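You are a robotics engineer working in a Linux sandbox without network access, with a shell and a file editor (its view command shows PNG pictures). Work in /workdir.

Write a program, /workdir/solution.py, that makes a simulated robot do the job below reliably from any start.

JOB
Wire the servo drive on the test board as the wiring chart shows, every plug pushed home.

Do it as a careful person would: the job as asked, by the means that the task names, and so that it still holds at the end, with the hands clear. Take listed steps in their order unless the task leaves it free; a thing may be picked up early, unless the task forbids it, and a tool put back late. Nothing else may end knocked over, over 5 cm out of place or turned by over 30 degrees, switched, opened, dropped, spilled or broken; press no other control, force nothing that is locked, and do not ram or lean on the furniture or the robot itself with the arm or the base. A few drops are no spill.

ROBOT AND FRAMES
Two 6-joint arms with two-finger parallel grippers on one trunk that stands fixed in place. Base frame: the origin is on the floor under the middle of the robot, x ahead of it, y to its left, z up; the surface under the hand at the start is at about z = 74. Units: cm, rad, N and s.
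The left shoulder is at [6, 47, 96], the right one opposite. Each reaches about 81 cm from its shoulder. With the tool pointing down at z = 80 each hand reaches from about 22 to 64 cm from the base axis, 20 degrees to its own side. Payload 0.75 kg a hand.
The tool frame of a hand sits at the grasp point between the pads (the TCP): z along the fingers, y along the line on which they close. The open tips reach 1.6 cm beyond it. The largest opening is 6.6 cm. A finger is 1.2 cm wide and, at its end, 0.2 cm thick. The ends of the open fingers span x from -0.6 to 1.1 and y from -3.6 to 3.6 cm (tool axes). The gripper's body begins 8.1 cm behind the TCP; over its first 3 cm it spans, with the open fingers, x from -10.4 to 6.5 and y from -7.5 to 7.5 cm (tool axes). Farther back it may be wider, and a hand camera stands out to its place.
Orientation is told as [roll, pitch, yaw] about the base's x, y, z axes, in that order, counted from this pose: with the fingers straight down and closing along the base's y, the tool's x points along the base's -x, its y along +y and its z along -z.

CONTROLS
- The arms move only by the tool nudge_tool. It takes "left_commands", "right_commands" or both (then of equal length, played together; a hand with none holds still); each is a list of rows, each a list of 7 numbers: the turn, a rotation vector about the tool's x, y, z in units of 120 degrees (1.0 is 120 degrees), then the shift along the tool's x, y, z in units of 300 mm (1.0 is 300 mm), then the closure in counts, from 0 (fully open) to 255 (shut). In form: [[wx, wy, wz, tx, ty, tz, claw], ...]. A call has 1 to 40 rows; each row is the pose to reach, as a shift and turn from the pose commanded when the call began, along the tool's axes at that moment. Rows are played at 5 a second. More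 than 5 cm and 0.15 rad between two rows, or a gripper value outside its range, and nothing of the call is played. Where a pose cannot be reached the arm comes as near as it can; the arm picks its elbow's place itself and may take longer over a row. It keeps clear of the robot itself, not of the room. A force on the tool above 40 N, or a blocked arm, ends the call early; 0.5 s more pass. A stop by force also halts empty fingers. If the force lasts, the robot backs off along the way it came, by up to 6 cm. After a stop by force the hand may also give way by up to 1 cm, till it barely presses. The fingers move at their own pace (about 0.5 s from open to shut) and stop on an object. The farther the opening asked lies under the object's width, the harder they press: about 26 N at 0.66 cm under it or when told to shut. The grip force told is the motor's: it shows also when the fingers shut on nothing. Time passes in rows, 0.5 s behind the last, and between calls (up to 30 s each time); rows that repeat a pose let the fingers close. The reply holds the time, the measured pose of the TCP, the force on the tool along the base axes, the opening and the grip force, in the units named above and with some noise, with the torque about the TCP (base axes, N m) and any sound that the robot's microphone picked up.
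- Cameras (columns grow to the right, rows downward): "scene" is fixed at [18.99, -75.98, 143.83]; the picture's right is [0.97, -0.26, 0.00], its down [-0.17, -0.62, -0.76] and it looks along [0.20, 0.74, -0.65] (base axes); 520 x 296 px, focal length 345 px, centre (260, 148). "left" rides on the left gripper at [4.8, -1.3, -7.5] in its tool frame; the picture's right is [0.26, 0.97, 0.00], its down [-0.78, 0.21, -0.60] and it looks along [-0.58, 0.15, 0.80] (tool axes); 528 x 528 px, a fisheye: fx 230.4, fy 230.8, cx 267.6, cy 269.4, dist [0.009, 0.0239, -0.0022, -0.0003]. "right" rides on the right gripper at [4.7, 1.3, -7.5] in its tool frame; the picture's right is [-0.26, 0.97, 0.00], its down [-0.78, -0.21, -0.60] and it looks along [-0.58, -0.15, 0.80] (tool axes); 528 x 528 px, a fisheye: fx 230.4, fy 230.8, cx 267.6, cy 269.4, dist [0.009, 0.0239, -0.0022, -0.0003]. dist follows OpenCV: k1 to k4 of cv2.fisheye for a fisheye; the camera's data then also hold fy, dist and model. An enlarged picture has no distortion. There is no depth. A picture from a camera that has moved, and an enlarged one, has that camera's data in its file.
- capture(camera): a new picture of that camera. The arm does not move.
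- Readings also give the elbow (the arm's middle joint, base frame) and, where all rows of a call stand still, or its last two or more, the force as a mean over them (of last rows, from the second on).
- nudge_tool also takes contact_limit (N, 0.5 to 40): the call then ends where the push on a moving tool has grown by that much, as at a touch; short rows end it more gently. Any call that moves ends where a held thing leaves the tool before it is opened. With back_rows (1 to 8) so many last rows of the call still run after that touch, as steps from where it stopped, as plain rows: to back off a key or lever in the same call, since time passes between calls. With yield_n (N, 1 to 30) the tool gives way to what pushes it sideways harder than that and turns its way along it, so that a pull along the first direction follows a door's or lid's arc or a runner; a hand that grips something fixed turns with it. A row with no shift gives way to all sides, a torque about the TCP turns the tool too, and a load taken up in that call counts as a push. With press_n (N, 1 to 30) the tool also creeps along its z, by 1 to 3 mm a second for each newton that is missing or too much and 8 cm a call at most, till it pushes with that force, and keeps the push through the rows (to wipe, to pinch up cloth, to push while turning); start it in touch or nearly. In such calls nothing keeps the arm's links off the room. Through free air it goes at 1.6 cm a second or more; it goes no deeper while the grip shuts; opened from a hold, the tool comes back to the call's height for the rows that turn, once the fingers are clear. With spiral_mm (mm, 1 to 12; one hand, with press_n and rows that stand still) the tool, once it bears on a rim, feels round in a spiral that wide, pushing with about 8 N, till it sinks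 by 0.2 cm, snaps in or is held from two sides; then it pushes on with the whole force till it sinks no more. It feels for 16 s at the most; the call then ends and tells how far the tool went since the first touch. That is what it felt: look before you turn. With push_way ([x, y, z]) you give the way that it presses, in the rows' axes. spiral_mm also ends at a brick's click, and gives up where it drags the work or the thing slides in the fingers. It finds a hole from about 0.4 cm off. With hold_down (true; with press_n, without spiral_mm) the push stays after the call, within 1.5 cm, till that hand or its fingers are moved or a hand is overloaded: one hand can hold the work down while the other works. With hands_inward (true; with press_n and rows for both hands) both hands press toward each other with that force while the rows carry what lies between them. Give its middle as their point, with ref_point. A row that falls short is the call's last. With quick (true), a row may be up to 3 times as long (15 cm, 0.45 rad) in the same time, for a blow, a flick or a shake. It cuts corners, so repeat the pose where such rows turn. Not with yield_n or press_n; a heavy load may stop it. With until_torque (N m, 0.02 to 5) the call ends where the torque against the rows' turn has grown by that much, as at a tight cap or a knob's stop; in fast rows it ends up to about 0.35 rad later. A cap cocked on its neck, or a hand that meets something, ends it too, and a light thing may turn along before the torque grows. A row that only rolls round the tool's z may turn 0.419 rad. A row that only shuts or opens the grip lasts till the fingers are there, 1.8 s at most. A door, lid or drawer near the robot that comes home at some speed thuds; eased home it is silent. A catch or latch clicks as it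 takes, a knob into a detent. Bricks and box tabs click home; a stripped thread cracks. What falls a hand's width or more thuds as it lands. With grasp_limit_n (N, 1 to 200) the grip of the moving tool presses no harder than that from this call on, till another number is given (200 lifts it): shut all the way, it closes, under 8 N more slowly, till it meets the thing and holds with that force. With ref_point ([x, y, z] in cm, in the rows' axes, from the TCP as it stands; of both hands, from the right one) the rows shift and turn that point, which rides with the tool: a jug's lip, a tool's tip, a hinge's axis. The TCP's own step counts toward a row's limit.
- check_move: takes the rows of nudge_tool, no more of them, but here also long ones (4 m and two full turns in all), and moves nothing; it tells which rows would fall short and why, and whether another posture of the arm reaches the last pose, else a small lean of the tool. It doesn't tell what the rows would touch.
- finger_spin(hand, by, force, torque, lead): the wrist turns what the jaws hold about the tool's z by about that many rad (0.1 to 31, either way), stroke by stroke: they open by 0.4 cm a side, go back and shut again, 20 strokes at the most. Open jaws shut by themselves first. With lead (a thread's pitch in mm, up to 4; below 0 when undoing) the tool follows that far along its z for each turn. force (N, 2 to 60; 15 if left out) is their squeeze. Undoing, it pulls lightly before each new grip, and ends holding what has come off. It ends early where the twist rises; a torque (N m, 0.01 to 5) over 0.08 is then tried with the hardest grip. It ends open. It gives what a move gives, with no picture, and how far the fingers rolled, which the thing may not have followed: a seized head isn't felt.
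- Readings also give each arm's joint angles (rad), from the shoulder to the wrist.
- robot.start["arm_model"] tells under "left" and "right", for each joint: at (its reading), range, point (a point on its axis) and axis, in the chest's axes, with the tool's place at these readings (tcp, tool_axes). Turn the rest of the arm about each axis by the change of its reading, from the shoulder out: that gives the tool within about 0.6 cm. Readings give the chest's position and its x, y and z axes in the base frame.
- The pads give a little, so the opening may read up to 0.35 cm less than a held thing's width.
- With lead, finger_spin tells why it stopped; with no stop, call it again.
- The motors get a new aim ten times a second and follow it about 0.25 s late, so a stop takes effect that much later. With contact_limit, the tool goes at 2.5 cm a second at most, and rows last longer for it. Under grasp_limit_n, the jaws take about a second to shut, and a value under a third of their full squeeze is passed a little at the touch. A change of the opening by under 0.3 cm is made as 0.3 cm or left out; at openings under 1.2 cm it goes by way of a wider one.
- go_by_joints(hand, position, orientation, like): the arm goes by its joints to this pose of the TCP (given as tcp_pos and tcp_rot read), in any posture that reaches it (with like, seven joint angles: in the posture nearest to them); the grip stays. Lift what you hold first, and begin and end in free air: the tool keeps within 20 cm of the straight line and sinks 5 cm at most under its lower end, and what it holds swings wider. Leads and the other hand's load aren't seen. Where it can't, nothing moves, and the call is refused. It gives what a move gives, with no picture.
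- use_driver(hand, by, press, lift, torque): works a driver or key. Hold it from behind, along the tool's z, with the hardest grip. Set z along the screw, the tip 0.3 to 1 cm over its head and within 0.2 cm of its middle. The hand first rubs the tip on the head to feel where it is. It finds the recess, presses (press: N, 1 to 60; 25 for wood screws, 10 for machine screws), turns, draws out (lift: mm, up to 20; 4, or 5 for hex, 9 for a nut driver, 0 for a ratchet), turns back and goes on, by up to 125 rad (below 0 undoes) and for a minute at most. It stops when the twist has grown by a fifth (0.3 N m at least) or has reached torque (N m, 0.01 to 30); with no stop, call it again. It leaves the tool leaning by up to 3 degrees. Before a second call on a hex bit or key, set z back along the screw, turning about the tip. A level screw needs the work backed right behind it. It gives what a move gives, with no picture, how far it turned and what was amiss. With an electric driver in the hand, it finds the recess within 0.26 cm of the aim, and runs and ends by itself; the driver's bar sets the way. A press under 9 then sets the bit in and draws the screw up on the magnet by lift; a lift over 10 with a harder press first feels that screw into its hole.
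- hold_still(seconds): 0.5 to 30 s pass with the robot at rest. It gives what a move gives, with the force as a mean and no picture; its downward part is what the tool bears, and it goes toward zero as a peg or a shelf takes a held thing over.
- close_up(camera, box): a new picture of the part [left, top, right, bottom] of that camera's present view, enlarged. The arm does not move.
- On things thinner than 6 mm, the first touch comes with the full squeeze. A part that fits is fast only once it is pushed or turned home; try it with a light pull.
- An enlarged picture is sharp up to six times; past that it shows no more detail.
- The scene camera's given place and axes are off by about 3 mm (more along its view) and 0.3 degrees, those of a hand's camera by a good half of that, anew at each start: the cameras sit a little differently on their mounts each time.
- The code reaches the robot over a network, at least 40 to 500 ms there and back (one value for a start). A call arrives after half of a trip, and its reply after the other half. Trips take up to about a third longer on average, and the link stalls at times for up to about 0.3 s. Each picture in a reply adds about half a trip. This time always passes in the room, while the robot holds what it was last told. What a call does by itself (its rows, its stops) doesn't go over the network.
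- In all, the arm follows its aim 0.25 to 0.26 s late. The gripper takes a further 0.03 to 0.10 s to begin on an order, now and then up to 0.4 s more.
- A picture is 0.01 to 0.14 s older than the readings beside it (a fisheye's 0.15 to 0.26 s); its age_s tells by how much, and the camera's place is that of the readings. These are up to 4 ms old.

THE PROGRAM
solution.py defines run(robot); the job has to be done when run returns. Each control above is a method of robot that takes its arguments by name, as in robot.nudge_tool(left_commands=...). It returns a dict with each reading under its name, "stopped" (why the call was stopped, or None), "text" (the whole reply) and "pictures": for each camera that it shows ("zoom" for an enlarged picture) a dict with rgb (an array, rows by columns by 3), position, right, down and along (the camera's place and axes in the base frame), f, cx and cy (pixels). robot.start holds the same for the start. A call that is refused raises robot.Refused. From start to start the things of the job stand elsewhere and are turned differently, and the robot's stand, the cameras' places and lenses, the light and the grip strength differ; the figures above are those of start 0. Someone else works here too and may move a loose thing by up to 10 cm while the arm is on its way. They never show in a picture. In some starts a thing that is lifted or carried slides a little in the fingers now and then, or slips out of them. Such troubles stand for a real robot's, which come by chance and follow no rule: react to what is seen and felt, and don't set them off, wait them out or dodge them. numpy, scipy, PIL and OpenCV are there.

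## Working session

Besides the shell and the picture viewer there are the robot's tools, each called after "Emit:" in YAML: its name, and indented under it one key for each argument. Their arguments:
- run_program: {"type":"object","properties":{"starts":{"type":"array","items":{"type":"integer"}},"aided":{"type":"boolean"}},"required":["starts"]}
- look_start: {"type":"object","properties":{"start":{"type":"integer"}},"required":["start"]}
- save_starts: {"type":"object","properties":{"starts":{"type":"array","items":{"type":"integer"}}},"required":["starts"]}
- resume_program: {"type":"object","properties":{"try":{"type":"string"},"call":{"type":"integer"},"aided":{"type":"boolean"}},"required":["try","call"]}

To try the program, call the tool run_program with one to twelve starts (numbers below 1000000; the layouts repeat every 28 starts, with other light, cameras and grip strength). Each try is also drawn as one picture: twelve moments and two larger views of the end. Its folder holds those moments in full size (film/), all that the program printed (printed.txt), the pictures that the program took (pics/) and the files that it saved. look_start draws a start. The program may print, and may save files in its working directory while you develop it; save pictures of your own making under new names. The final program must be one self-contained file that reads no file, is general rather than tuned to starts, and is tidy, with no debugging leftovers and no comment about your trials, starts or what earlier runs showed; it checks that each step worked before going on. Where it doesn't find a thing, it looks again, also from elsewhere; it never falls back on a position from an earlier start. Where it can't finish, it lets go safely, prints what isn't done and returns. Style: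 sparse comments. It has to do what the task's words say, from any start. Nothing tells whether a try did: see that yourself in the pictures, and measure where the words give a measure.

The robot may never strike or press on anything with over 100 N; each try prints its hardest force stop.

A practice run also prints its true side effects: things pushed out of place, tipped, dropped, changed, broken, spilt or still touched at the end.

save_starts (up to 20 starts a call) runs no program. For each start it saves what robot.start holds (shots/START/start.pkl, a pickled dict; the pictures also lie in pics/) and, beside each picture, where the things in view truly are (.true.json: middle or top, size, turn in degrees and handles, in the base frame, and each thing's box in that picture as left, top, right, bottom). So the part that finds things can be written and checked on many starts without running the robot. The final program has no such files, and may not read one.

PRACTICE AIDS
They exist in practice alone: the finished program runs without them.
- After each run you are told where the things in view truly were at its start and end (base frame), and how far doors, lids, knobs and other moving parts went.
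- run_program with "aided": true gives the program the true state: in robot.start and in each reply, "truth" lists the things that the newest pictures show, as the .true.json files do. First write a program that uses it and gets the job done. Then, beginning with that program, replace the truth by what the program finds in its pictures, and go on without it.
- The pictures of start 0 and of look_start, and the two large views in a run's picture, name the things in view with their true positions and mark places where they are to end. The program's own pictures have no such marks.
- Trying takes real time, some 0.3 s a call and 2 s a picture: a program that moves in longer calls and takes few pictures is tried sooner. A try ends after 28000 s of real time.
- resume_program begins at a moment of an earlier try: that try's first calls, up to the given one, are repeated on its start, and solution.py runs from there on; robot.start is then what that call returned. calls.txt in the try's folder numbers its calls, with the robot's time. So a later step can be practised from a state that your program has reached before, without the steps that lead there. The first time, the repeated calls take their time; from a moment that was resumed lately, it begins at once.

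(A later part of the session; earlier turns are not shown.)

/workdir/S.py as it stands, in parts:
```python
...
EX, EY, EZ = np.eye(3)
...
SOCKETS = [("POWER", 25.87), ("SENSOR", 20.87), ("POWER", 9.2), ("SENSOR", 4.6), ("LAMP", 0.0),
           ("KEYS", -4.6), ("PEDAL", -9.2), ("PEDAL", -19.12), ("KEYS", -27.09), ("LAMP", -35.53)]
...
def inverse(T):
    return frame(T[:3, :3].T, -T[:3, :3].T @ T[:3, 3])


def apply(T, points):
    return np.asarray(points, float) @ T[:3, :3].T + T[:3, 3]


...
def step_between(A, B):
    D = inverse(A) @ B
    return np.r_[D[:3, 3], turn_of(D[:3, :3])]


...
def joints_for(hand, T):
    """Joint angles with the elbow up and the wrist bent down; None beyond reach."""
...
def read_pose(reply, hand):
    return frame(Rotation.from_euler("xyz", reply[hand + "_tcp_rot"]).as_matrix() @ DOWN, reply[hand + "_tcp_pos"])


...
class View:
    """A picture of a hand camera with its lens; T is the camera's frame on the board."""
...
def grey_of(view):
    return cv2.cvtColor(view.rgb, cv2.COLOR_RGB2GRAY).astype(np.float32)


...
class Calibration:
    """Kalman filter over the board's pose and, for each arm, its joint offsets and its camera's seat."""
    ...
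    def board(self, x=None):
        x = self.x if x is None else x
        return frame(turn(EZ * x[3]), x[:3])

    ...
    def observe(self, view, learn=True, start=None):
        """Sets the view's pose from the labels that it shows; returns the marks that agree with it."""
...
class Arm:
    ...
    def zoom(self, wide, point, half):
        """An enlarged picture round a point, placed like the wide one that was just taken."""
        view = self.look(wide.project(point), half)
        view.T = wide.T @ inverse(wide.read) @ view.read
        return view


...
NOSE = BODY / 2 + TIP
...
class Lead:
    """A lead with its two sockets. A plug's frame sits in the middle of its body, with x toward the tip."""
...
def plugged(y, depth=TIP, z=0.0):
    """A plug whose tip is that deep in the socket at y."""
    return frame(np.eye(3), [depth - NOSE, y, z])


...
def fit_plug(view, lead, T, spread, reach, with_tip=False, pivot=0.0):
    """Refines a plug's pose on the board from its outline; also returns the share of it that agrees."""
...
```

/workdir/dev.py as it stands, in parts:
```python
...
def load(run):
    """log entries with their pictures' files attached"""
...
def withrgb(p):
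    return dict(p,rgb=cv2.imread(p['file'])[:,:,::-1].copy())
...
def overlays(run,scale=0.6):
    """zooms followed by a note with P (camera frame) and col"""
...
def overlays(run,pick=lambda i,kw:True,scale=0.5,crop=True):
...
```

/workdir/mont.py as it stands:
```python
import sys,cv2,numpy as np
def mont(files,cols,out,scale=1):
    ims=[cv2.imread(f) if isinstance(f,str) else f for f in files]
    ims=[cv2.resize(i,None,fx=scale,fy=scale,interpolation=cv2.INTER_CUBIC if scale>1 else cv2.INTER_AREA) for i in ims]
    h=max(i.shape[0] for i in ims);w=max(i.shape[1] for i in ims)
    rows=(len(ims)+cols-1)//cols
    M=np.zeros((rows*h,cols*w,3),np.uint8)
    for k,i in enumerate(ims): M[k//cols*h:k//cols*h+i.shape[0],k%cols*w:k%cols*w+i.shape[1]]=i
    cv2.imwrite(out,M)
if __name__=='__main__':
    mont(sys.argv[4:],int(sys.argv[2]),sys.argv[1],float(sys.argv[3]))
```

```bash
cd /workdir && cat dev.py; cat src/c_outline.py; ls runs/022_start0 | head; ls runs/022_start0/pics | wc -l
```

```text
import pickle,glob,json,cv2,numpy as np
from kin import *
from mont import mont
np.set_printoptions(precision=3,suppress=True,linewidth=200)
def load(run):
    """log entries with their pictures' files attached"""
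    log=pickle.load(open(run+'/log.pkl','rb'))
    files=sorted(glob.glob(run+'/pics/*.png'),key=lambda f:int(f.split('/')[-1].split('_')[0]))
    later=[f for f in files if not f.split('/')[-1].startswith('000_')];k=0
    for name,kw,e in log:
        for c,p in e.get('pictures',{}).items():
            if name=='start': p['file']=f'{run}/pics/000_{c}.png'
            else:
                p['file']=later[k] if k<len(later) else None;k+=1
                assert p['file'] is None or p['file'].endswith(c+'.png'),(p['file'],c)
    return log
def withrgb(p):
    return dict(p,rgb=cv2.imread(p['file'])[:,:,::-1].copy())
class Cam:
    def __init__(s,p):
        s.p=np.array(p['position'],float);R=np.array([p['right'],p['down'],p['along']],float).T
        u,_,v=np.linalg.svd(R);s.R=u@v
        s.f=np.array([p['f'],p.get('fy',p['f'])]);s.c=np.array([p['cx'],p['cy']])-0.5
        s.k=np.array(p['dist']) if p.get('model')=='fisheye' else None
    def proj(s,P,R=None,p=None):
        X=(np.asarray(P)-(s.p if p is None else p))@(s.R if R is None else R)
        if s.k is None: return X[...,:2]/np.maximum(X[...,2:],1e-6)*s.f+s.c
        r=np.hypot(X[...,0],X[...,1])+1e-12;t=np.arctan2(r,X[...,2]);t2=t*t
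        d=t*(1+t2*(s.k[0]+t2*(s.k[1]+t2*(s.k[2]+t2*s.k[3]))))
        return X[...,:2]*(d/r)[...,None]*s.f+s.c
    def ray(s,uv):
        m=(np.asarray(uv,float)-s.c)/s.f
        if s.k is None: X=np.concatenate([m,np.ones(m.shape[:-1]+(1,))],-1)
        else:
            d=np.linalg.norm(m,axis=-1)+1e-12;t=d.copy()
            for _ in range(8):
                t2=t*t;t=d/(1+t2*(s.k[0]+t2*(s.k[1]+t2*(s.k[2]+t2*s.k[3]))))
            X=np.concatenate([m*(np.sin(t)/d)[...,None],np.cos(t)[...,None]],-1)
        return X/np.linalg.norm(X,axis=-1,keepdims=True)@s.R.T
def views(run,cal=None,learn=True):
    """replays the calibration over a log; yields (index, view, entry of last move)"""
    import S
    log=load(run);cal=cal or S.Calibration();last=None;out=[];got=False
    for i,(n,kw,e) in enumerate(log):
        if 'left_tcp_pos' in e: last=e
        if n in('capture','close_up') and kw['camera']!='scene':
            h=kw['camera'];p=list(e['pictures'].values())[0]
            q=S.joints_for(h,S.read_pose(last,h));v=S.View(withrgb(p),h,q,last[h+'_gripper_width']);v.file=p['file'];v.tool=S.read_pose(last,h);v.truth=e.get('truth');v.last=last
            if n=='capture':
                if not got: got=cal.acquire(v);v.n=99
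                else: v.n=len(cal.observe(v,learn))
            else: v.T=out[-1].T if np.allclose(out[-1].read,v.read,atol=0.02) else cal.camera(v);v.n=-1
            out.append(v)
    return cal,out
def chain(run):
    """(hand, commanded q, measured q, wrench, entry) for each move"""
    import S
    from scipy.spatial.transform import Rotation
    log=load(run);aim={h:S.read_pose(log[0][2],h) for h in S.SIDE};out=[]
    for n,kw,e in log:
        if n=='go_by_joints': aim[kw['hand']]=S.frame(Rotation.from_euler('xyz',kw['orientation']).as_matrix()@S.DOWN,kw['position'])
        if n=='nudge_tool':
            for h in S.SIDE:
                if h+'_commands' in kw:
                    r=np.array(kw[h+'_commands'][-1]);aim[h]=S.stepped(aim[h],np.r_[r[3:6]*30,r[:3]*2*np.pi/3])
                    if e['stopped']: aim[h]=S.read_pose(e,h)
                    out.append((h,S.joints_for(h,aim[h]),S.joints_for(h,S.read_pose(e,h)),np.r_[e[h+'_ft_force'],e[h+'_moment']],e))
    return out
def jac(h,q):
    import S
    T=S.forward(h,q);return np.array([np.r_[(S.forward(h,q+1e-5*d)[:3,3]-T[:3,3])/100,S.turn_of(S.forward(h,q+1e-5*d)[:3,:3]@T[:3,:3].T)]/1e-5 for d in np.eye(6)]).T
def overlays(run,scale=0.6):
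    """zooms followed by a note with P (camera frame) and col"""
    import S
    log=load(run);ims=[];p=None
    for n,kw,e in log:
        if n in('close_up','capture'): p=list(e['pictures'].values())[0]
        if n=='note' and 'P' in kw and 'col' in kw and p['file']:
            v=S.View(withrgb(p),'left',None);im=(255*(v.rgb[:,:,::-1]/255.)**0.7).astype(np.uint8).copy()
            for C,c in ((S.BODIES,(255,0,255)),(S.TIPS,(0,0,255))):
                for u in v.pixels(S.apply(kw['P'],S.hull_points(v,kw['P'],C[kw['col']],50)[0])): cv2.circle(im,tuple(int(round(a)) for a in u),1+(n!='capture' and v.k is None),c,-1)
            cv2.putText(im,p['file'].split('/')[-1][:4]+' '+str(kw.get('txt','')),(5,25),0,0.8,(0,255,255),2)
            ims.append(cv2.resize(im,None,fx=scale,fy=scale,interpolation=cv2.INTER_AREA))
    return ims
def overlays(run,pick=lambda i,kw:True,scale=0.5,crop=True):
    import S
    log=load(run);ims=[];p=None
    for i,(n,kw,e) in enumerate(log):
        if n in('close_up','capture'): p=list(e['pictures'].values())[0]
        if n=='note' and 'P' in kw and p['file'] and pick(i,kw):
            v=S.View(withrgb(p),'left',None);l=S.Lead(kw['word'],'');im=(255*(v.rgb[:,:,::-1]/255.)**0.75).astype(np.uint8).copy();k=1;o=np.zeros(2)
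            if v.k is not None:
                c=np.clip(v.pixels(kw['P'][:3,3]),88,440).astype(int);o=c-88;k=3;im=cv2.resize(im[o[1]:o[1]+176,o[0]:o[0]+176],None,fx=3,fy=3,interpolation=cv2.INTER_CUBIC)
            for C,c in ((l.body,(255,0,255)),(l.tip,(0,0,255))):
                for u in v.pixels(S.apply(kw['P'],S.hull_points(v,kw['P'],C,40)[0])): cv2.circle(im,tuple(int(round(a)) for a in (u-o+.5)*k-.5),2,c,-1)
            im=cv2.resize(im,(int(528*scale),)*2,interpolation=cv2.INTER_AREA)
            cv2.putText(im,f"{i} {kw.get('txt','')}",(3,14),0,0.5,(0,255,255),1);ims.append(im)
    return ims
# ---------------------------------------------------------------- outlines

def hull_points(view, T, corners, count):
    """Points spread along the outline of a convex solid at T (camera frame), and their outward normals in pixels."""
    uv = view.pixels(apply(T, corners))
    ring = cv2.convexHull(uv.astype(np.float32), returnPoints=False)[:, 0]
    return edge_points(view, T, corners[np.r_[ring, ring[0]]], count)


def edge_points(view, T, chain, count):
    uv = view.pixels(apply(T, chain))
    run = np.r_[0, np.cumsum(np.linalg.norm(np.diff(uv, axis=0), axis=1))]
    at = (np.arange(count) + 0.5) / count * run[-1]
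    points = np.stack([np.interp(at, run, column) for column in chain.T], -1)
    normals = unit(np.diff(uv, axis=0))[np.searchsorted(run, at) - 1] @ [[0, -1], [1, 0]]
    return points, normals * np.sign(((view.pixels(apply(T, points)) - uv.mean(0)) * normals).sum())


def find_edges(image, uv, normals, reach, blur):
    """Along each normal: how far out the image falls most steeply, and by how much."""
    step = max(0.5, blur / 2)
    n, pad = int(reach / step) + 1, 6
    t = np.arange(-n - pad, n + pad + 1) * step
    profile = cv2.remap(image, (uv[:, None] + t[:, None] * normals[:, None]).astype(np.float32), None,
                        cv2.INTER_LINEAR, borderMode=cv2.BORDER_REPLICATE)
    s = np.arange(-pad, pad + 1) * step / blur
    kernel = -s * np.exp(-0.5 * s * s)
    fall = cv2.filter2D(profile, -1, (2 * kernel / np.abs(kernel).sum())[None])[:, pad - 1:1 - pad]
    k = 1 + np.argmax(fall[:, 1:-1] * np.exp(-0.4 * (t[pad:-pad] / reach) ** 2), axis=1)
    a, b, c = (fall[np.arange(len(k)), k + d] for d in (-1, 0, 1))
    fine = np.clip(0.5 * (a - c) / np.minimum(a - 2 * b + c, -1e-6), -1, 1)
    return t[k + pad - 1] + fine * step, np.where((b >= a) & (b >= c), b, 0)


def fit_outline(edges_of, spread, reaches):
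    """Parameters (zero at the outset) that lay a model's edges on those of the pictures, and the share that agree.

    edges_of(x) lists, for each group of edges: view, image, x -> frame in the camera, points, normals.
    """
    x, prior = np.zeros(len(spread)), np.diag(1 / np.square(spread))
    for reach in reaches:
        H, g, agree = prior.copy(), prior @ x, []
        for view, image, place, points, normals in edges_of(x):
            uv, J = slopes(lambda y: view.pixels(apply(place(y), points)), x)
            cm = view.f[0] / np.linalg.norm(apply(place(x), points), axis=1).mean()
            width = max(reach * cm, 1.5)
            off, fall = find_edges(image, uv, normals, width, max(0.9, 0.15 * width))
            J = np.einsum("ni,nik->nk", normals, J)
            w = np.clip((fall - 0.12) / 0.25, 0, 1) * view.shows(uv)
            agree.append((w * (np.abs(off) < max(0.07 * cm, 0.9)))[view.shows(uv)])
            w = w / (1 + (off / (0.35 * width)) ** 2) ** 2 / (0.35 * width) ** 2
            H, g = H + J.T @ (J * w[:, None]), g - J.T @ (w * off)
        x = x - np.linalg.solve(H, g)
    agree = np.concatenate(agree)
    return x, agree.sum() / max(len(agree), 20)


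def seat_shift(view, tool):
    """How far the camera sits from its given place, from the open fingertips in its picture; None if unclear."""
    fingertip = np.array([[1.28, 4.56, -0.3], [0.99, 3.33, 1.6], [0.1, 3.29, 1.6]])
    dark = -np.log(grey_of(view) + 15)

    def place(x):
        return inverse(stepped(view.read, np.r_[x, 0, 0, 0])) @ tool

    def edges_of(x):
        return [(view, dark, place, *edge_points(view, place(x), fingertip * [1, side, 1], 24)) for side in (1, -1)]

    x, agreement = fit_outline(edges_of, [0.5] * 3, np.repeat(np.geomspace(0.8, 0.08, 6), 2))
    return x if agreement > 0.5 else None
calls.txt
film
film.png
log.pkl
o.txt
pics
points.pkl
printed.txt
solution.py
400
```

```bash
cd /workdir && cat > ex1.py <<'E'
from dev import *
ims=[]
for s in (0,2,3,7):
    o=overlays(f'runs/022_start{s}',lambda i,kw:'socket' in kw and kw['word']=='POWER',0.6)
    ims+=o[:4] if s!=7 else o[:4]
mont(ims,4,'v/a.png',1.0)
E
python3 ex1.py
```

```text
(no output)
```

View /workdir/v/a.png

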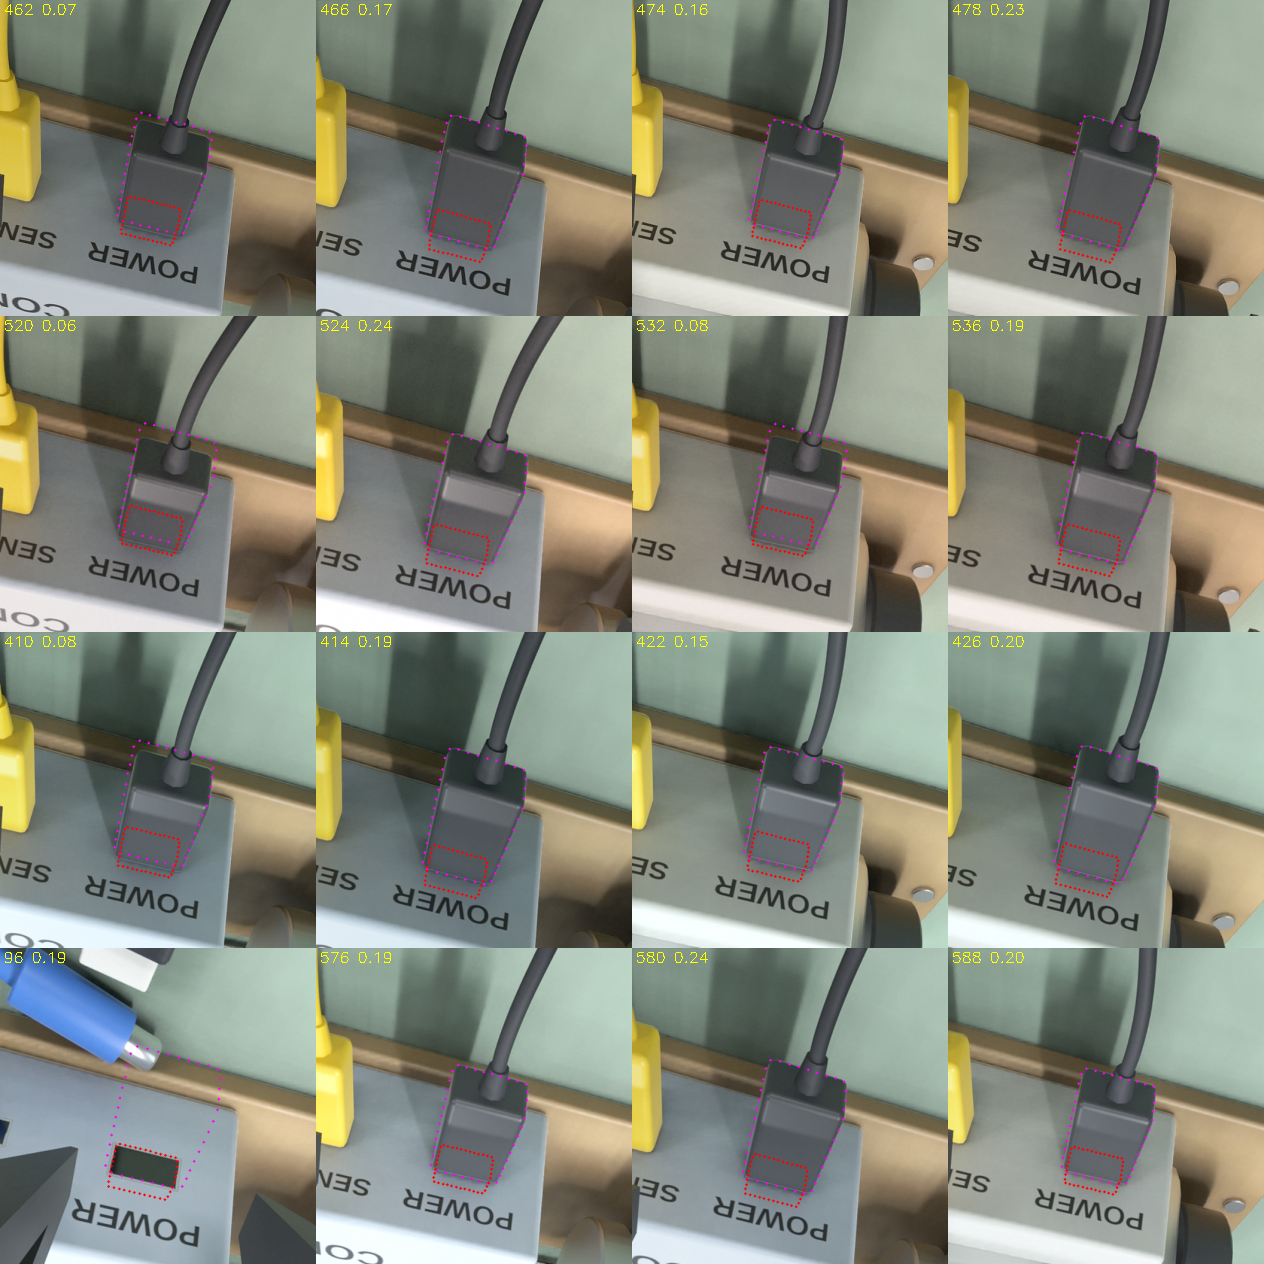

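```bash
cd /workdir && cat > snd.py <<'E'
import sys,glob,pickle,re
from collections import Counter
c=Counter()
for r in sorted(glob.glob(f'runs/{sys.argv[1]}_*')):
    log=[x for x in pickle.load(open(r+'/log.pkl','rb')) if x[0]!='note']
    for i,(n,kw,e) in enumerate(log):
        for l in e.get('text','').split('\n'):
            if not l.startswith(('left','right','chest','t:','truth','stops so far')) and n=='nudge_tool':
                k=re.sub(r'[-\d.]+','#',l)[:150];c[k]+=1
                if len(sys.argv)>2 and sys.argv[2] in l: print(r,i,l[:100])
for k,v in c.most_common(): print(v,k)
E
python3 snd.py 022
cat > ex2.py <<'E'
from dev import *
import S,sys
from S import *
S.VERBOSE=False
for r in sorted(glob.glob('runs/022_*')):
    log=load(r);cal=Calibration();last=None
    for i,(n,kw,e) in enumerate(log):
        if 'left_tcp_pos' in e: last=e
        if n=='note' and 'point' in kw: cal.x,cal.P=kw['point']['x'].copy(),kw['point']['P'].copy()
        if n=='capture': cap=(kw['camera'],list(e['pictures'].values())[0],last)
        if n=='close_up': zoom=list(e['pictures'].values())[0];tr=e.get('truth')
        if n=='note' and 'socket' in kw and kw['word']=='POWER' and zoom['file']:
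            h,p,l=cap;q=joints_for(h,read_pose(l,h));w=View(withrgb(p),h,q);marks=cal.observe(w)
            v=View(withrgb(zoom),h,q);v.T=w.T@inverse(w.read)@v.read;y=kw['socket'];lead=Lead('POWER','black');out=[]
            for gain,d0 in ((3,0.8),(4,1.0)):
                v.maps={'black':-gain*np.log(cv2.GaussianBlur(grey_of(v),(0,0),1.5)+15)}
                P,a=fit_plug(v,lead,plugged(y,d0),[0.4,0.03,0.03,0,0.05,0.04],0.5 if d0<1 else 0.3,pivot=NOSE)
                s=step_between(plugged(y),P);out.append(f'd{apply(P,NOSE*EX)[0]-1:+.2f} p{np.degrees(s[4]):+.0f} a{a:.2f}')
            t=[t for t in tr if t['name']=='black plug'];B=inverse(cal.board())
            t=min(t,key=lambda t:np.linalg.norm(apply(B,t['centre'])-y*EY)) if t else None
            print(r[-2:],i,y,' | '.join(out),int((SOCKETS.index(('POWER',y)),2) in marks),t and (t['centre'][0],t['tilt']))
E
python3 ex2.py
```

```text
85 heard: snap
66 stopped in row # (left hand): the force on the tool passed its limit at # N (the readings are from after the stop); the commanded pose is now the meas
9 heard: pop
8 stopped in row # (right hand): the force on the tool passed its limit at # N (the readings are from after the stop); the commanded pose is now the mea
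6 stopped in row # (right hand): the arm was blocked; the commanded pose is now the measured one
2 stopped in row # (left hand): the arm was blocked; the commanded pose is now the measured one
1 heard: thud
t0 462 9.2 d+0.33 p-6 a0.68 | d+0.34 p-6 a0.72 0 (50.8, 91)
t0 466 9.2 d+0.31 p-6 a0.64 | d+0.30 p-6 a0.75 0 (50.8, 91)
t0 474 25.87 d+0.27 p-4 a0.75 | d+0.27 p-5 a0.72 0 (50.7, 89)
t0 478 25.87 d+0.26 p-6 a0.64 | d+0.25 p-6 a0.59 0 (50.7, 89)
t0 484 25.87 d+0.27 p-4 a0.59 | d+0.29 p-4 a0.59 0 (50.7, 89)
t0 506 25.87 d+0.34 p-4 a0.62 | d+0.36 p-4 a0.78 0 (50.8, 90)
t0 528 25.87 d-0.07 p-2 a0.51 | d+0.31 p-2 a0.80 0 (50.8, 87)
t0 534 9.2 d+0.34 p-4 a0.59 | d+0.36 p-5 a0.74 0 (50.8, 91)
t0 659 25.87 d-0.11 p-2 a0.66 | d-0.09 p-2 a0.66 0 (50.3, 86)
t0 679 25.87 d-0.15 p-2 a0.69 | d+0.05 p-2 a0.66 0 (50.4, 86)
t0 739 25.87 d-0.04 p-2 a0.61 | d+0.17 p-2 a0.67 0 (50.6, 87)
t0 751 25.87 d-0.01 p-3 a0.44 | d+0.20 p-3 a0.67 0 (50.6, 87)
t1 436 9.2 d-0.04 p-3 a0.77 | d-0.01 p-3 a0.78 0 (50.5, 88)
t1 558 9.2 d+0.03 p-3 a0.56 | d+0.33 p-7 a0.56 0 (50.7, 92)
t1 562 9.2 d+0.07 p-4 a0.56 | d+0.06 p-4 a0.73 0 (50.7, 92)
t1 570 25.87 d+0.30 p-6 a0.62 | d+0.33 p-6 a0.66 0 (50.8, 92)
t1 574 25.87 d+0.27 p-6 a0.64 | d+0.26 p-6 a0.62 0 (50.8, 92)
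t1 580 25.87 d+0.25 p-5 a0.62 | d+0.28 p-5 a0.68 0 (50.8, 92)
t1 586 9.2 d+0.12 p-5 a0.74 | d+0.18 p-6 a0.83 0 (50.7, 92)
t1 857 9.2 d-0.21 p-0 a0.17 | d-0.19 p-0 a0.18 1 (48.8, 75)
t2 520 9.2 d+0.40 p-4 a0.73 | d+0.40 p-4 a0.77 0 (45.8, 88)
t2 524 9.2 d+0.36 p-4 a0.59 | d+0.37 p-5 a0.77 0 (45.8, 88)
t2 532 25.87 d+0.13 p-4 a0.39 | d+0.40 p-5 a0.69 0 (45.8, 89)
t2 536 25.87 d+0.36 p-5 a0.59 | d+0.37 p-5 a0.63 0 (45.8, 89)
t2 542 25.87 d-0.02 p-4 a0.48 | d+0.36 p-4 a0.85 0 (45.8, 89)
t2 548 9.2 d+0.32 p-2 a0.67 | d+0.33 p-3 a0.78 0 (45.8, 88)
t3 410 9.2 d-0.01 p-4 a0.40 | d+0.43 p-6 a0.73 0 (45.8, 90)
t3 414 9.2 d+0.37 p-6 a0.57 | d+0.39 p-6 a0.69 0 (45.8, 90)
t3 422 25.87 d+0.29 p-5 a0.61 | d+0.31 p-6 a0.75 0 (45.7, 90)
t3 426 25.87 d+0.24 p-6 a0.50 | d+0.25 p-6 a0.59 0 (45.7, 90)
t3 432 25.87 d+0.25 p-5 a0.54 | d+0.29 p-6 a0.62 0 (45.7, 90)
t3 438 9.2 d+0.36 p-3 a0.53 | d+0.37 p-3 a0.68 0 (45.8, 90)
t3 644 25.87 d-0.26 p-0 a0.16 | d-0.23 p-1 a0.20 1 (43.9, 90)
t4 240 25.87 d-0.09 p-2 a0.46 | d-0.08 p-2 a0.47 0 (50.3, 86)
t4 261 25.87 d-0.03 p-2 a0.64 | d-0.02 p-3 a0.59 0 (50.4, 86)
t4 282 25.87 d-0.01 p-3 a0.56 | d+0.02 p-3 a0.56 0 (50.4, 87)
t4 412 25.87 d-0.13 p-2 a0.59 | d-0.09 p-2 a0.55 0 (50.3, 85)
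t4 601 9.2 d+0.37 p-2 a0.73 | d+0.38 p-3 a0.80 0 (50.8, 87)
t4 605 9.2 d+0.33 p-3 a0.65 | d+0.36 p-4 a0.74 0 (50.8, 87)
t4 613 25.87 d+0.31 p-3 a0.58 | d+0.34 p-4 a0.73 0 (50.7, 88)
t4 617 25.87 d+0.31 p-5 a0.60 | d+0.30 p-5 a0.64 0 (50.7, 88)
t4 623 25.87 d+0.29 p-4 a0.74 | d+0.29 p-4 a0.72 0 (50.7, 88)
t4 647 25.87 d+0.15 p-2 a0.40 | d+0.10 p-2 a0.39 0 (50.7, 87)
t5 771 9.2 d+0.34 p-5 a0.61 | d+0.38 p-6 a0.71 0 (50.8, 91)
t5 775 9.2 d+0.33 p-6 a0.58 | d+0.33 p-6 a0.46 0 (50.8, 91)
t5 783 25.87 d-0.08 p-4 a0.31 | d+0.37 p-5 a0.57 0 (50.8, 90)
t5 787 25.87 d+0.30 p-4 a0.48 | d+0.26 p-2 a0.45 0 (50.8, 90)
t5 793 25.87 d+0.32 p-4 a0.57 | d+0.34 p-4 a0.62 0 (50.8, 90)
t5 799 9.2 d+0.31 p-5 a0.66 | d+0.32 p-5 a0.85 0 (50.8, 91)
t6 479 9.2 d-0.06 p-3 a0.38 | d+0.41 p-6 a0.66 0 (45.8, 90)
t6 483 9.2 d+0.35 p-6 a0.64 | d+0.37 p-5 a0.68 0 (45.8, 90)
t6 491 25.87 d+0.17 p-4 a0.60 | d+0.36 p-5 a0.84 0 (45.8, 90)
t6 495 25.87 d+0.30 p-5 a0.53 | d+0.34 p-6 a0.61 0 (45.8, 90)
t6 501 25.87 d+0.14 p-4 a0.68 | d+0.30 p-4 a0.78 0 (45.8, 90)
t6 507 9.2 d+0.39 p-4 a0.61 | d+0.39 p-4 a0.72 0 (45.8, 90)
t6 690 25.87 d-0.04 p+1 a0.38 | d-0.01 p+0 a0.36 0 (45.6, 89)
t7 96 9.2 d-0.18 p-1 a0.21 | d-0.17 p-1 a0.21 1 (41.6, 90)
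t7 576 9.2 d+0.12 p-2 a0.41 | d+0.17 p-3 a0.42 0 (45.7, 90)
t7 580 9.2 d+0.24 p-5 a0.48 | d+0.25 p-6 a0.56 0 (45.7, 90)
t7 588 25.87 d+0.35 p-5 a0.64 | d+0.36 p-6 a0.74 0 (45.7, 90)
t7 592 25.87 d+0.30 p-5 a0.47 | d+0.31 p-5 a0.49 0 (45.7, 90)
t7 598 25.87 d+0.28 p-5 a0.57 | d+0.27 p-5 a0.56 0 (45.7, 90)
t7 604 9.2 d+0.27 p-4 a0.67 | d+0.26 p-4 a0.59 0 (45.7, 90)
t7 628 9.2 d+0.32 p-4 a0.70 | d+0.33 p-4 a0.74 0 (45.8, 90)
```

```bash
cd /workdir && python3 snd.py 022 pop | grep runs; python3 snd.py 022 thud | grep runs; python3 snd.py 022 blocked | grep runs; python3 snd.py 020 pop | grep runs; cat z2.py; sed -n '/^== call 55 /,/^== call 89 /p' runs/022_start7/o.txt | cut -c1-170
```

```text
runs/022_start0 555 heard: pop
runs/022_start1 620 heard: pop
runs/022_start1 736 heard: pop
runs/022_start2 628 heard: pop
runs/022_start3 481 heard: pop
runs/022_start4 750 heard: pop
runs/022_start6 547 heard: pop
runs/022_start6 642 heard: pop
runs/022_start7 660 heard: pop
runs/022_start1 740 heard: thud
runs/022_start1 255 stopped in row 2 (right hand): the arm was blocked; the commanded pose is now the measured one
runs/022_start1 392 stopped in row 2 (left hand): the arm was blocked; the commanded pose is now the measured one
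runs/022_start5 440 stopped in row 2 (right hand): the arm was blocked; the commanded pose is now the measured one
runs/022_start5 478 stopped in row 2 (right hand): the arm was blocked; the commanded pose is now the measured one
runs/022_start5 508 stopped in row 2 (right hand): the arm was blocked; the commanded pose is now the measured one
runs/022_start5 555 stopped in row 2 (right hand): the arm was blocked; the commanded pose is now the measured one
runs/022_start7 454 stopped in row 2 (right hand): the arm was blocked; the commanded pose is now the measured one
runs/022_start7 476 stopped in row 2 (left hand): the arm was blocked; the commanded pose is now the measured one
import pickle,numpy as np,sys
np.set_printoptions(precision=2,suppress=True,linewidth=220)
run,col,hand,a,b=sys.argv[1:6]
log=[x for x in pickle.load(open(f'runs/{run}/log.pkl','rb')) if x[0]!='note']
for i,(n,kw,e) in enumerate(log):
  if int(a)<=i<=int(b) and n not in('capture','close_up'):
    tr=e.get('truth') or []
    p=np.array(e[hand+'_tcp_pos'])
    c=sorted([t for t in tr if t['name']==col+' plug'],key=lambda t:np.linalg.norm(t['centre']-p))[:1]
    print(i,n[:5],len(kw.get(hand+'_commands',[])),e.get('t'),p,np.array(e[hand+'_tcp_rot']),[(t['centre'],t['yaw'],t['tilt']) for t in c], e.get(hand+'_gripper_width'),e.get(hand+'_gripper_force'),e[hand+'_ft_force'],[l[:150] for l in e['text'].split('\n') if not l.startswith(('left','right','chest','t:','truth','stops so far'))])
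== call 55 t=114 cpu=18 home 1
  [('black', 1, np.int64(0)), ('yellow', 2, np.int64(0)), ('red', 2, np.int64(0)), ('green', 2, np.int64(0)), ('blue', 2, np.int64(1))] [-12.22  -5.07] False
   effort 9.2 0.0 0.0
PLAN black 9.2 left [0.5, 0, 0, -0.55, 1.3, 0.0] direct
close [ 0.13  0.07 -0.02 -0.   -0.   -0.01] [np.float32(1.17), np.float32(0.41)]
  along -0.55 [0.   0.   0.51] True
  along -0.1 [0.   0.   0.56] True
  along -1.0 [0.   0.   0.51] True
  along 0.35 [0.   0.   0.55] True
down [ 0.19 -0.36 -0.16  0.    0.01 -0.  ] dz 0.05 [-4.41  5.5   8.6 ] None
grip 2.27 None
EXP {'bias': np.float64(0.0), 'sink': np.float64(0.0)} 44.9
in hand [ 0.1   0.06  0.28 -0.01 -0.14  0.01] 0.49 6 2.29
  run [-0.47 -0.29  0.2 ] T[-0.49 -0.3   1.04] -4 123
  run [-0.52  0.1   0.07] T[-0.59  0.1   0.94] -4 123
  run [-0.38 -0.07  0.15] T[-0.39 -0.1   1.04] -4 123
  run [-0.42 -0.13  0.12] T[-0.49 -0.1   1.04] -4 124
  in [ 0.01 -0.36  0.3 ] T[-0.09 -0.4   1.24] -4 127
  E4 [ 0.53 -0.14  0.41] [-15.   6.  11.] T[ 0.41 -0.2   1.34] -3 129 
enter 4 0.53
  F12 [ 0.7  -0.14  0.32] [-0.14  0.3 ] [-31.  11.  14.] T[ 0.41 -0.2   1.34] -3 134 
  F15 [ 0.82 -0.02  0.3 ] [-0.02  0.29] [-34.   8.  15.] T[ 0.51 -0.1   1.34] -2 134 
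  F18 [ 0.66 -0.09  0.23] [-0.09  0.23] [-6.  5.  3.] T[ 0.41 -0.1   1.34] -2 135 ['stopped in row 2 (left hand): the force on the tool passed its limit at 40 N (the read
push 18 0.66 
== call 84 t=176 cpu=23 home 1
PLAN black 9.2 left [0.5, 0.0, 0.0, -0.55, 1.3, 0.0] direct RESEAT
examine black 9.2 False [-0.19 -0.   -0.03 -0.   -0.02  0.  ] 0.19 1 T[-3.08 -1.5  -3.36] -9 90
== call 89 t=181 cpu=23 home 1
```

```bash
cd /workdir && sed -n '/^== call 399 /,/^== call 511 /p' runs/022_start5/o.txt | cut -c1-150
```

```text
== call 399 t=691 cpu=67 home 7
  [('red', 2, np.int64(0)), ('green', 0, np.int64(0))] [-25.58  -0.17] False
NB search [np.float32(1.0)]
   effort -4.6 0.78 0.78
PLAN green -4.6 right [0.72, 0, 0, -0.55, 1.3, 0.0] direct
close [ 0.25 -0.06 -0.03 -0.   -0.03  0.01] [np.float32(0.91)]
  along -0.55 [0.   0.01 0.  ] True
  along -0.1 [0. 0. 0.] True
  along -1.0 [0. 0. 0.] True
  along 0.35 [0.   0.01 0.  ] True
down [-0.1  -0.06 -0.    0.   -0.   -0.  ] dz 0.07 [ -4.34 -10.13   8.4 ] None
grip 1.48 None
EXP {'bias': np.float64(0.0), 'sink': np.float64(0.0)} 55.7
in hand [-0.08 -0.03  0.21  0.   -0.02  0.02] 0.85 5 1.48
  run [-0.44 -0.22 -0.47] T[-0.53 -0.02 -0.37] -1 91
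  run [-0.51  0.23  0.08] T[-0.64  0.38  0.13] -1 91
  run [-0.49 -0.09  0.01] T[-0.53  0.08  0.13] -1 91
  run [-0.53 -0.1  -0.02] T[-0.63  0.08  0.03] -1 91
  in [-0.01 -0.17  0.01] T[-0.03 -0.01  0.13] -1 91
  E4 [ 0.08 -0.07 -0.01] [-15. -12.   4.] T[-0.03  0.09  0.13] -1 91 
  E8 [ 0.13 -0.05 -0.03] [-19. -12.   2.] T[0.07 0.19 0.13] -1 91 
  E12 [ 0.15 -0.05 -0.04] [-21.  -8.   2.] T[0.07 0.19 0.13] -1 91 
  E15 [ 0.55 -0.04 -0.04] [-23.  -7.   0.] T[0.47 0.19 0.13] -1 91 
enter 15 0.55
  F12 [ 0.6  -0.01 -0.05] [-0.   -0.02] [-17.  -2.   2.] T[0.47 0.19 0.13] -1 91 
  F15 [ 0.62 -0.02 -0.06] [-0.02 -0.03] [-26. -12.   2.] T[0.47 0.19 0.13] 0 91 
  F18 [ 0.62 -0.02 -0.07] [-0.02 -0.04] [-25.  -4.   3.] T[0.47 0.19 0.13] -1 91 
  F21 [ 0.62 -0.02 -0.08] [-0.02 -0.05] [-25.  -1.   1.] T[0.57 0.19 0.13] 0 91 
  F24 [ 0.72 -0.01 -0.09] [ 0.   -0.07] [-31.  -5.   1.] T[0.57 0.19 0.13] -1 91 
  F27 [ 0.73 -0.01 -0.09] [ 0.   -0.07] [-34.  -7.   1.] T[0.57 0.19 0.13] -1 91 
  F30 [ 0.7   0.04 -0.  ] [0.05 0.02] [1. 1. 0.] T[0.67 0.19 0.13] -1 91 ['stopped in row 2 (right hand): the arm was blocked; the commanded pose is n
push 30 0.7 
== call 443 t=765 cpu=70 home 7
PLAN green -4.6 right [0.6, 0.0, 0.0, -0.55, 1.3, 0.0] direct RESEAT
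examine green -4.6 False [-0.2   0.01 -0.1   0.   -0.04 -0.01] 0.86 0 T[0.66 0.19 0.13] -1 91
  run [-0.   -0.21 -0.33] T[0.66 0.19 0.13] -1 91
  run [-0.    0.09  0.05] T[0.66 0.19 0.13] -1 91
  run [-0.   -0.07  0.04] T[0.66 0.19 0.13] -1 91
grip 1.5 None T[0.66 0.09 0.13] 2 91
  F12 [ 0.65 -0.02 -0.06] [-0.04 -0.05] [-16.   5.   4.] T[0.66 0.09 0.13] 1 90 
  F15 [ 0.65 -0.02 -0.06] [-0.02 -0.03] [-28. -12.   2.] T[0.66 0.09 0.13] 1 90 
  F18 [ 0.65 -0.03 -0.07] [-0.02 -0.04] [-32. -13.   2.] T[0.66 0.19 0.13] 1 90 
  F21 [ 0.65 -0.02 -0.07] [-0.02 -0.04] [-31.  -6.   2.] T[0.66 0.19 0.13] 1 90 
  F24 [ 0.65 -0.02 -0.08] [-0.02 -0.05] [-31.  -5.   1.] T[0.66 0.19 0.13] 1 90 
  F27 [ 0.65 -0.03 -0.08] [-0.02 -0.05] [-33.  -4.   0.] T[0.66 0.19 0.13] 1 90 
  F30 [ 0.67  0.01 -0.02] [0.01 0.01] [0. 1. 1.] T[0.66 0.19 0.13] 1 90 ['stopped in row 2 (right hand): the force on the tool passed its limit at 40 
push 30 0.67 
== call 462 t=789 cpu=71 home 7
PLAN green -4.6 right [0.72, 0.0, 0.0, -0.55, 1.3, 0.0] direct RESEAT
examine green -4.6 False [-0.14 -0.03 -0.07 -0.   -0.02  0.02] 0.93 0 T[0.66 0.19 0.13] 1 90
  run [-0.   -0.14 -0.36] T[0.66 0.19 0.13] 1 90
  run [-0.    0.12 -0.02] T[0.66 0.19 0.13] 1 90
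  run [-0.    0.05  0.05] T[0.66 0.19 0.13] 1 90
grip 1.48 None T[0.66 0.19 0.13] 0 90
  F12 [ 0.75  0.04 -0.04] [ 0.03 -0.01] [-20.  -6.   3.] T[0.66 0.19 0.13] 0 89 
  F15 [ 0.76  0.01 -0.03] [ 0.01 -0.  ] [-24.  -6.   2.] T[0.66 0.19 0.13] 0 89 
  F18 [ 0.76  0.   -0.04] [-0.   -0.01] [-25.  -1.   2.] T[0.66 0.19 0.13] 0 89 
  F21 [ 0.76  0.01 -0.04] [-0.   -0.01] [-25.   1.   1.] T[0.66 0.19 0.13] 0 89 
  F24 [ 0.76 -0.   -0.05] [-0.01 -0.02] [-31.  -7.   2.] T[0.66 0.19 0.13] 0 89 
  F27 [ 0.77 -0.   -0.05] [ 0.   -0.02] [-31.  -4.  -1.] T[0.66 0.19 0.13] 0 89 
  F30 [0.78 0.04 0.03] [0.04 0.05] [-1. -1. -1.] T[0.66 0.19 0.13] 0 89 ['stopped in row 2 (right hand): the arm was blocked; the commanded pose is no
push 30 0.78 
== call 481 t=813 cpu=71 home 7
PLAN green -4.6 right [0.72, 0.0, 0.0, -0.55, 1.3, 0.0] direct RESEAT
examine green -4.6 False [-0.08 -0.01 -0.06  0.   -0.02  0.  ] 0.88 0 T[0.66 0.19 0.13] 0 89
  run [-0.    0.08 -0.41] T[0.66 0.19 0.13] 0 89
  run [-0.    0.03 -0.02] T[0.66 0.19 0.13] 0 89
grip 1.48 None T[0.66 0.19 0.13] 0 89
push 0 0.68 
== call 492 t=829 cpu=72 home 7
PLAN green -4.6 right [0.5, 0.0, 0.0, -0.55, 1.3, 0.0] direct RESEAT
examine green -4.6 False [-0.16 -0.13 -0.01  0.   -0.    0.06] 0.84 0 T[0.66 0.09 0.23] 3 88
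  run [-0.   -0.08 -0.35] T[0.66 0.09 0.23] 3 88
  run [-0.   -0.02 -0.14] T[0.66 0.09 0.23] 3 88
  run [-0.    0.01  0.14] T[0.66 0.09 0.23] 3 88
grip 1.48 None T[0.66 0.19 0.23] 1 88
  F12 [ 0.68  0.01 -0.16] [ 0.   -0.15] [-7. 15.  6.] T[0.66 0.19 0.03] 0 93 
  F15 [ 0.69  0.02 -0.18] [-0.   -0.17] [-16.   5.   5.] T[0.66 0.19 0.03] 0 93 
  F18 [ 0.69 -0.   -0.18] [-0.03 -0.17] [-22.   1.   3.] T[0.66 0.19 0.03] 0 93 
  F21 [ 0.68 -0.01 -0.13] [-0.05 -0.12] [-29.  -8.  -3.] T[0.66 0.09 0.03] 1 93 
  F24 [ 0.69 -0.03 -0.14] [-0.06 -0.12] [-32.  -8.  -4.] T[0.66 0.09 0.03] 1 92 
  F27 [ 0.69 -0.03 -0.14] [-0.06 -0.12] [-33.  -5.  -3.] T[0.66 0.09 0.03] 1 92 
  F30 [ 0.73 -0.02  0.02] [-0.07  0.04] [ 2.  2. -0.] T[0.66 0.09 0.13] 2 90 ['stopped in row 2 (right hand): the arm was blocked; the commanded pose 
push 30 0.73 
== call 511 t=853 cpu=72 home 7
```

```bash
cd /workdir && sed -n '/^== call 558 /,/^== call 573 /p' runs/022_start5/o.txt | cut -c1-150; python3 z2.py 022_start5 green right 485 492 | cut -c1-260;  sed -n '/^== call 221 /,/^== call 273 /p' runs/022_start1/o.txt | cut -c1-130 | tail -26
```

```text
== call 558 t=913 cpu=73 home 7
PLAN green -4.6 right [0.6, 0.0, 0.0, -0.55, 1.3, 0.0] direct RESEAT
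examine green -4.6 False [-0.05 -0.05 -0.18  0.   -0.07  0.02] 0.88 0 T[0.76 0.19 0.03] 1 92
  run [-0.   -0.16 -0.44] T[0.76 0.19 0.03] 1 92
  run [-0.    0.12 -0.08] T[0.76 0.19 0.03] 1 92
  run [-0.   -0.05  0.12] T[0.76 0.19 0.03] 1 92
grip 1.5 None T[0.76 0.09 0.03] 2 92
  F12 [ 0.83 -0.03  0.01] [-0.02  0.05] [-24. -10.   4.] T[0.76 0.19 0.13] 1 90 
  F15 [ 0.97 -0.05  0.03] [-0.02  0.07] [-28. -13.   4.] T[0.86 0.19 0.13] 1 90 ['heard: snap']
push 15 0.97 SNAP
== call 573 t=934 cpu=74 home 8
486 nudge 10 818.8 [49.44 -0.19 79.47] [-0.01 -0.75  0.04] [([50.5, -1.0, 78.2], -90.0, 89)] 2.88 0.0 [-9.6, -15.8, 3.6] []
487 nudge 9 821.2 [49.44 -0.24 79.86] [-0.01 -0.74  0.04] [([50.5, -1.0, 78.2], -90.0, 89)] 2.88 0.0 [-9.8, -16.1, 4.1] []
488 nudge 2 822.5 [49.44 -0.23 79.85] [-0.01 -0.74  0.04] [([50.5, -1.0, 78.2], -90.0, 89)] 1.48 23.1 [-5.4, -7.0, 2.7] []
489 nudge 9 824.0 [49.26 -0.43 79.97] [-0.01 -0.77  0.05] [([50.5, -1.1, 78.3], -86.0, 87)] 1.52 22.9 [-4.2, -11.0, -2.6] ['stopped in row 5 (right hand): the force on the tool passed its limit at 40 N (the readings are from after the stop); the commanded pose
490 nudge 2 826.1 [49.28 -0.41 79.99] [-0.01 -0.77  0.05] [([50.5, -1.1, 78.3], -87.0, 88)] 2.9 0.1 [0.3, -0.5, 0.6] []
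491 nudge 5 827.8 [47.44 -0.29 88.3 ] [ 0.02 -0.78  0.02] [([50.5, -1.1, 78.3], -87.0, 88)] 2.9 0.1 [9.2, 14.8, -3.8] []
492 nudge 0 828.6 [47.41 -0.33 88.27] [ 0.02 -0.78  0.02] [([50.5, -1.1, 78.3], -87.0, 88)] 2.9 0.1 [9.9, 14.9, -4.1] []
  run [-0.43 -0.14  0.08] T[-1.09 -0.45 -0.09] -1 90
  run [-0.39  0.05  0.06] T[-1.09 -0.25 -0.19] -0 90
  in [ 0.09 -0.08 -0.04] T[-0.59 -0.35 -0.19] -1 90
  E4 [ 0.15 -0.04 -0.02] [-11.  -6.   4.] T[-0.59 -0.35 -0.19] -1 90 
  E8 [0.19 0.03 0.01] [-14.  -5.   3.] T[-0.49 -0.35 -0.19] -1 90 
  E12 [0.48 0.08 0.01] [-16.  -2.  -1.] T[-0.19 -0.25 -0.19] -0 90 
enter 12 0.48
  F12 [0.53 0.09 0.01] [0.06 0.03] [-17.  -5.  -0.] T[-0.19 -0.25 -0.19] -0 90 
  F15 [0.69 0.09 0.03] [0.07 0.07] [-22.  -6.   1.] T[ 0.01 -0.25 -0.19] -0 90 
  F18 [0.81 0.15 0.05] [0.13 0.07] [-24.  -4.   1.] T[ 0.11 -0.26 -0.19] -1 90 
  F21 [0.8  0.16 0.04] [0.14 0.07] [-25.   0.  -1.] T[ 0.11 -0.26 -0.19] -0 90 
  F24 [0.83 0.18 0.06] [0.16 0.08] [-22.   6.  -2.] T[ 0.11 -0.26 -0.19] -0 90 
  F27 [0.83 0.19 0.06] [0.17 0.08] [-26.   7.  -1.] T[ 0.21 -0.26 -0.19] -0 90 
  F30 [0.89 0.07 0.  ] [0.05 0.02] [ 3.  1. -1.] T[ 0.21 -0.26 -0.19] -0 90 ['stopped in row 2 (right hand): the arm was blocked; 
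push 30 0.89 
== call 258 t=426 cpu=35 home 5
PLAN green -4.6 right [0.72, 0.0, 0.0, -0.55, 1.3, 0.0] direct RESEAT
examine green -4.6 False [-0.02  0.02 -0.09 -0.   -0.04 -0.  ] 0.91 0 T[ 0.21 -0.26 -0.2 ] -0 90
  run [-0.   -0.06 -0.37] T[ 0.21 -0.26 -0.2 ] -0 90
  run [-0.    0.09  0.1 ] T[ 0.21 -0.26 -0.2 ] -0 90
  run [ 0.   -0.09 -0.02] T[ 0.21 -0.26 -0.2 ] -0 90
grip 1.43 None T[ 0.21 -0.26 -0.2 ] -0 90
  F12 [ 0.96  0.18 -0.  ] [0.15 0.  ] [-7. 17.  2.] T[ 0.21 -0.26 -0.2 ] -0 89 
  F15 [1.01 0.19 0.  ] [0.17 0.  ] [-10.  15.  -0.] T[ 0.31 -0.26 -0.2 ] -0 89 ['heard: snap']
push 15 1.01 SNAP
== call 273 t=446 cpu=35 home 6
```

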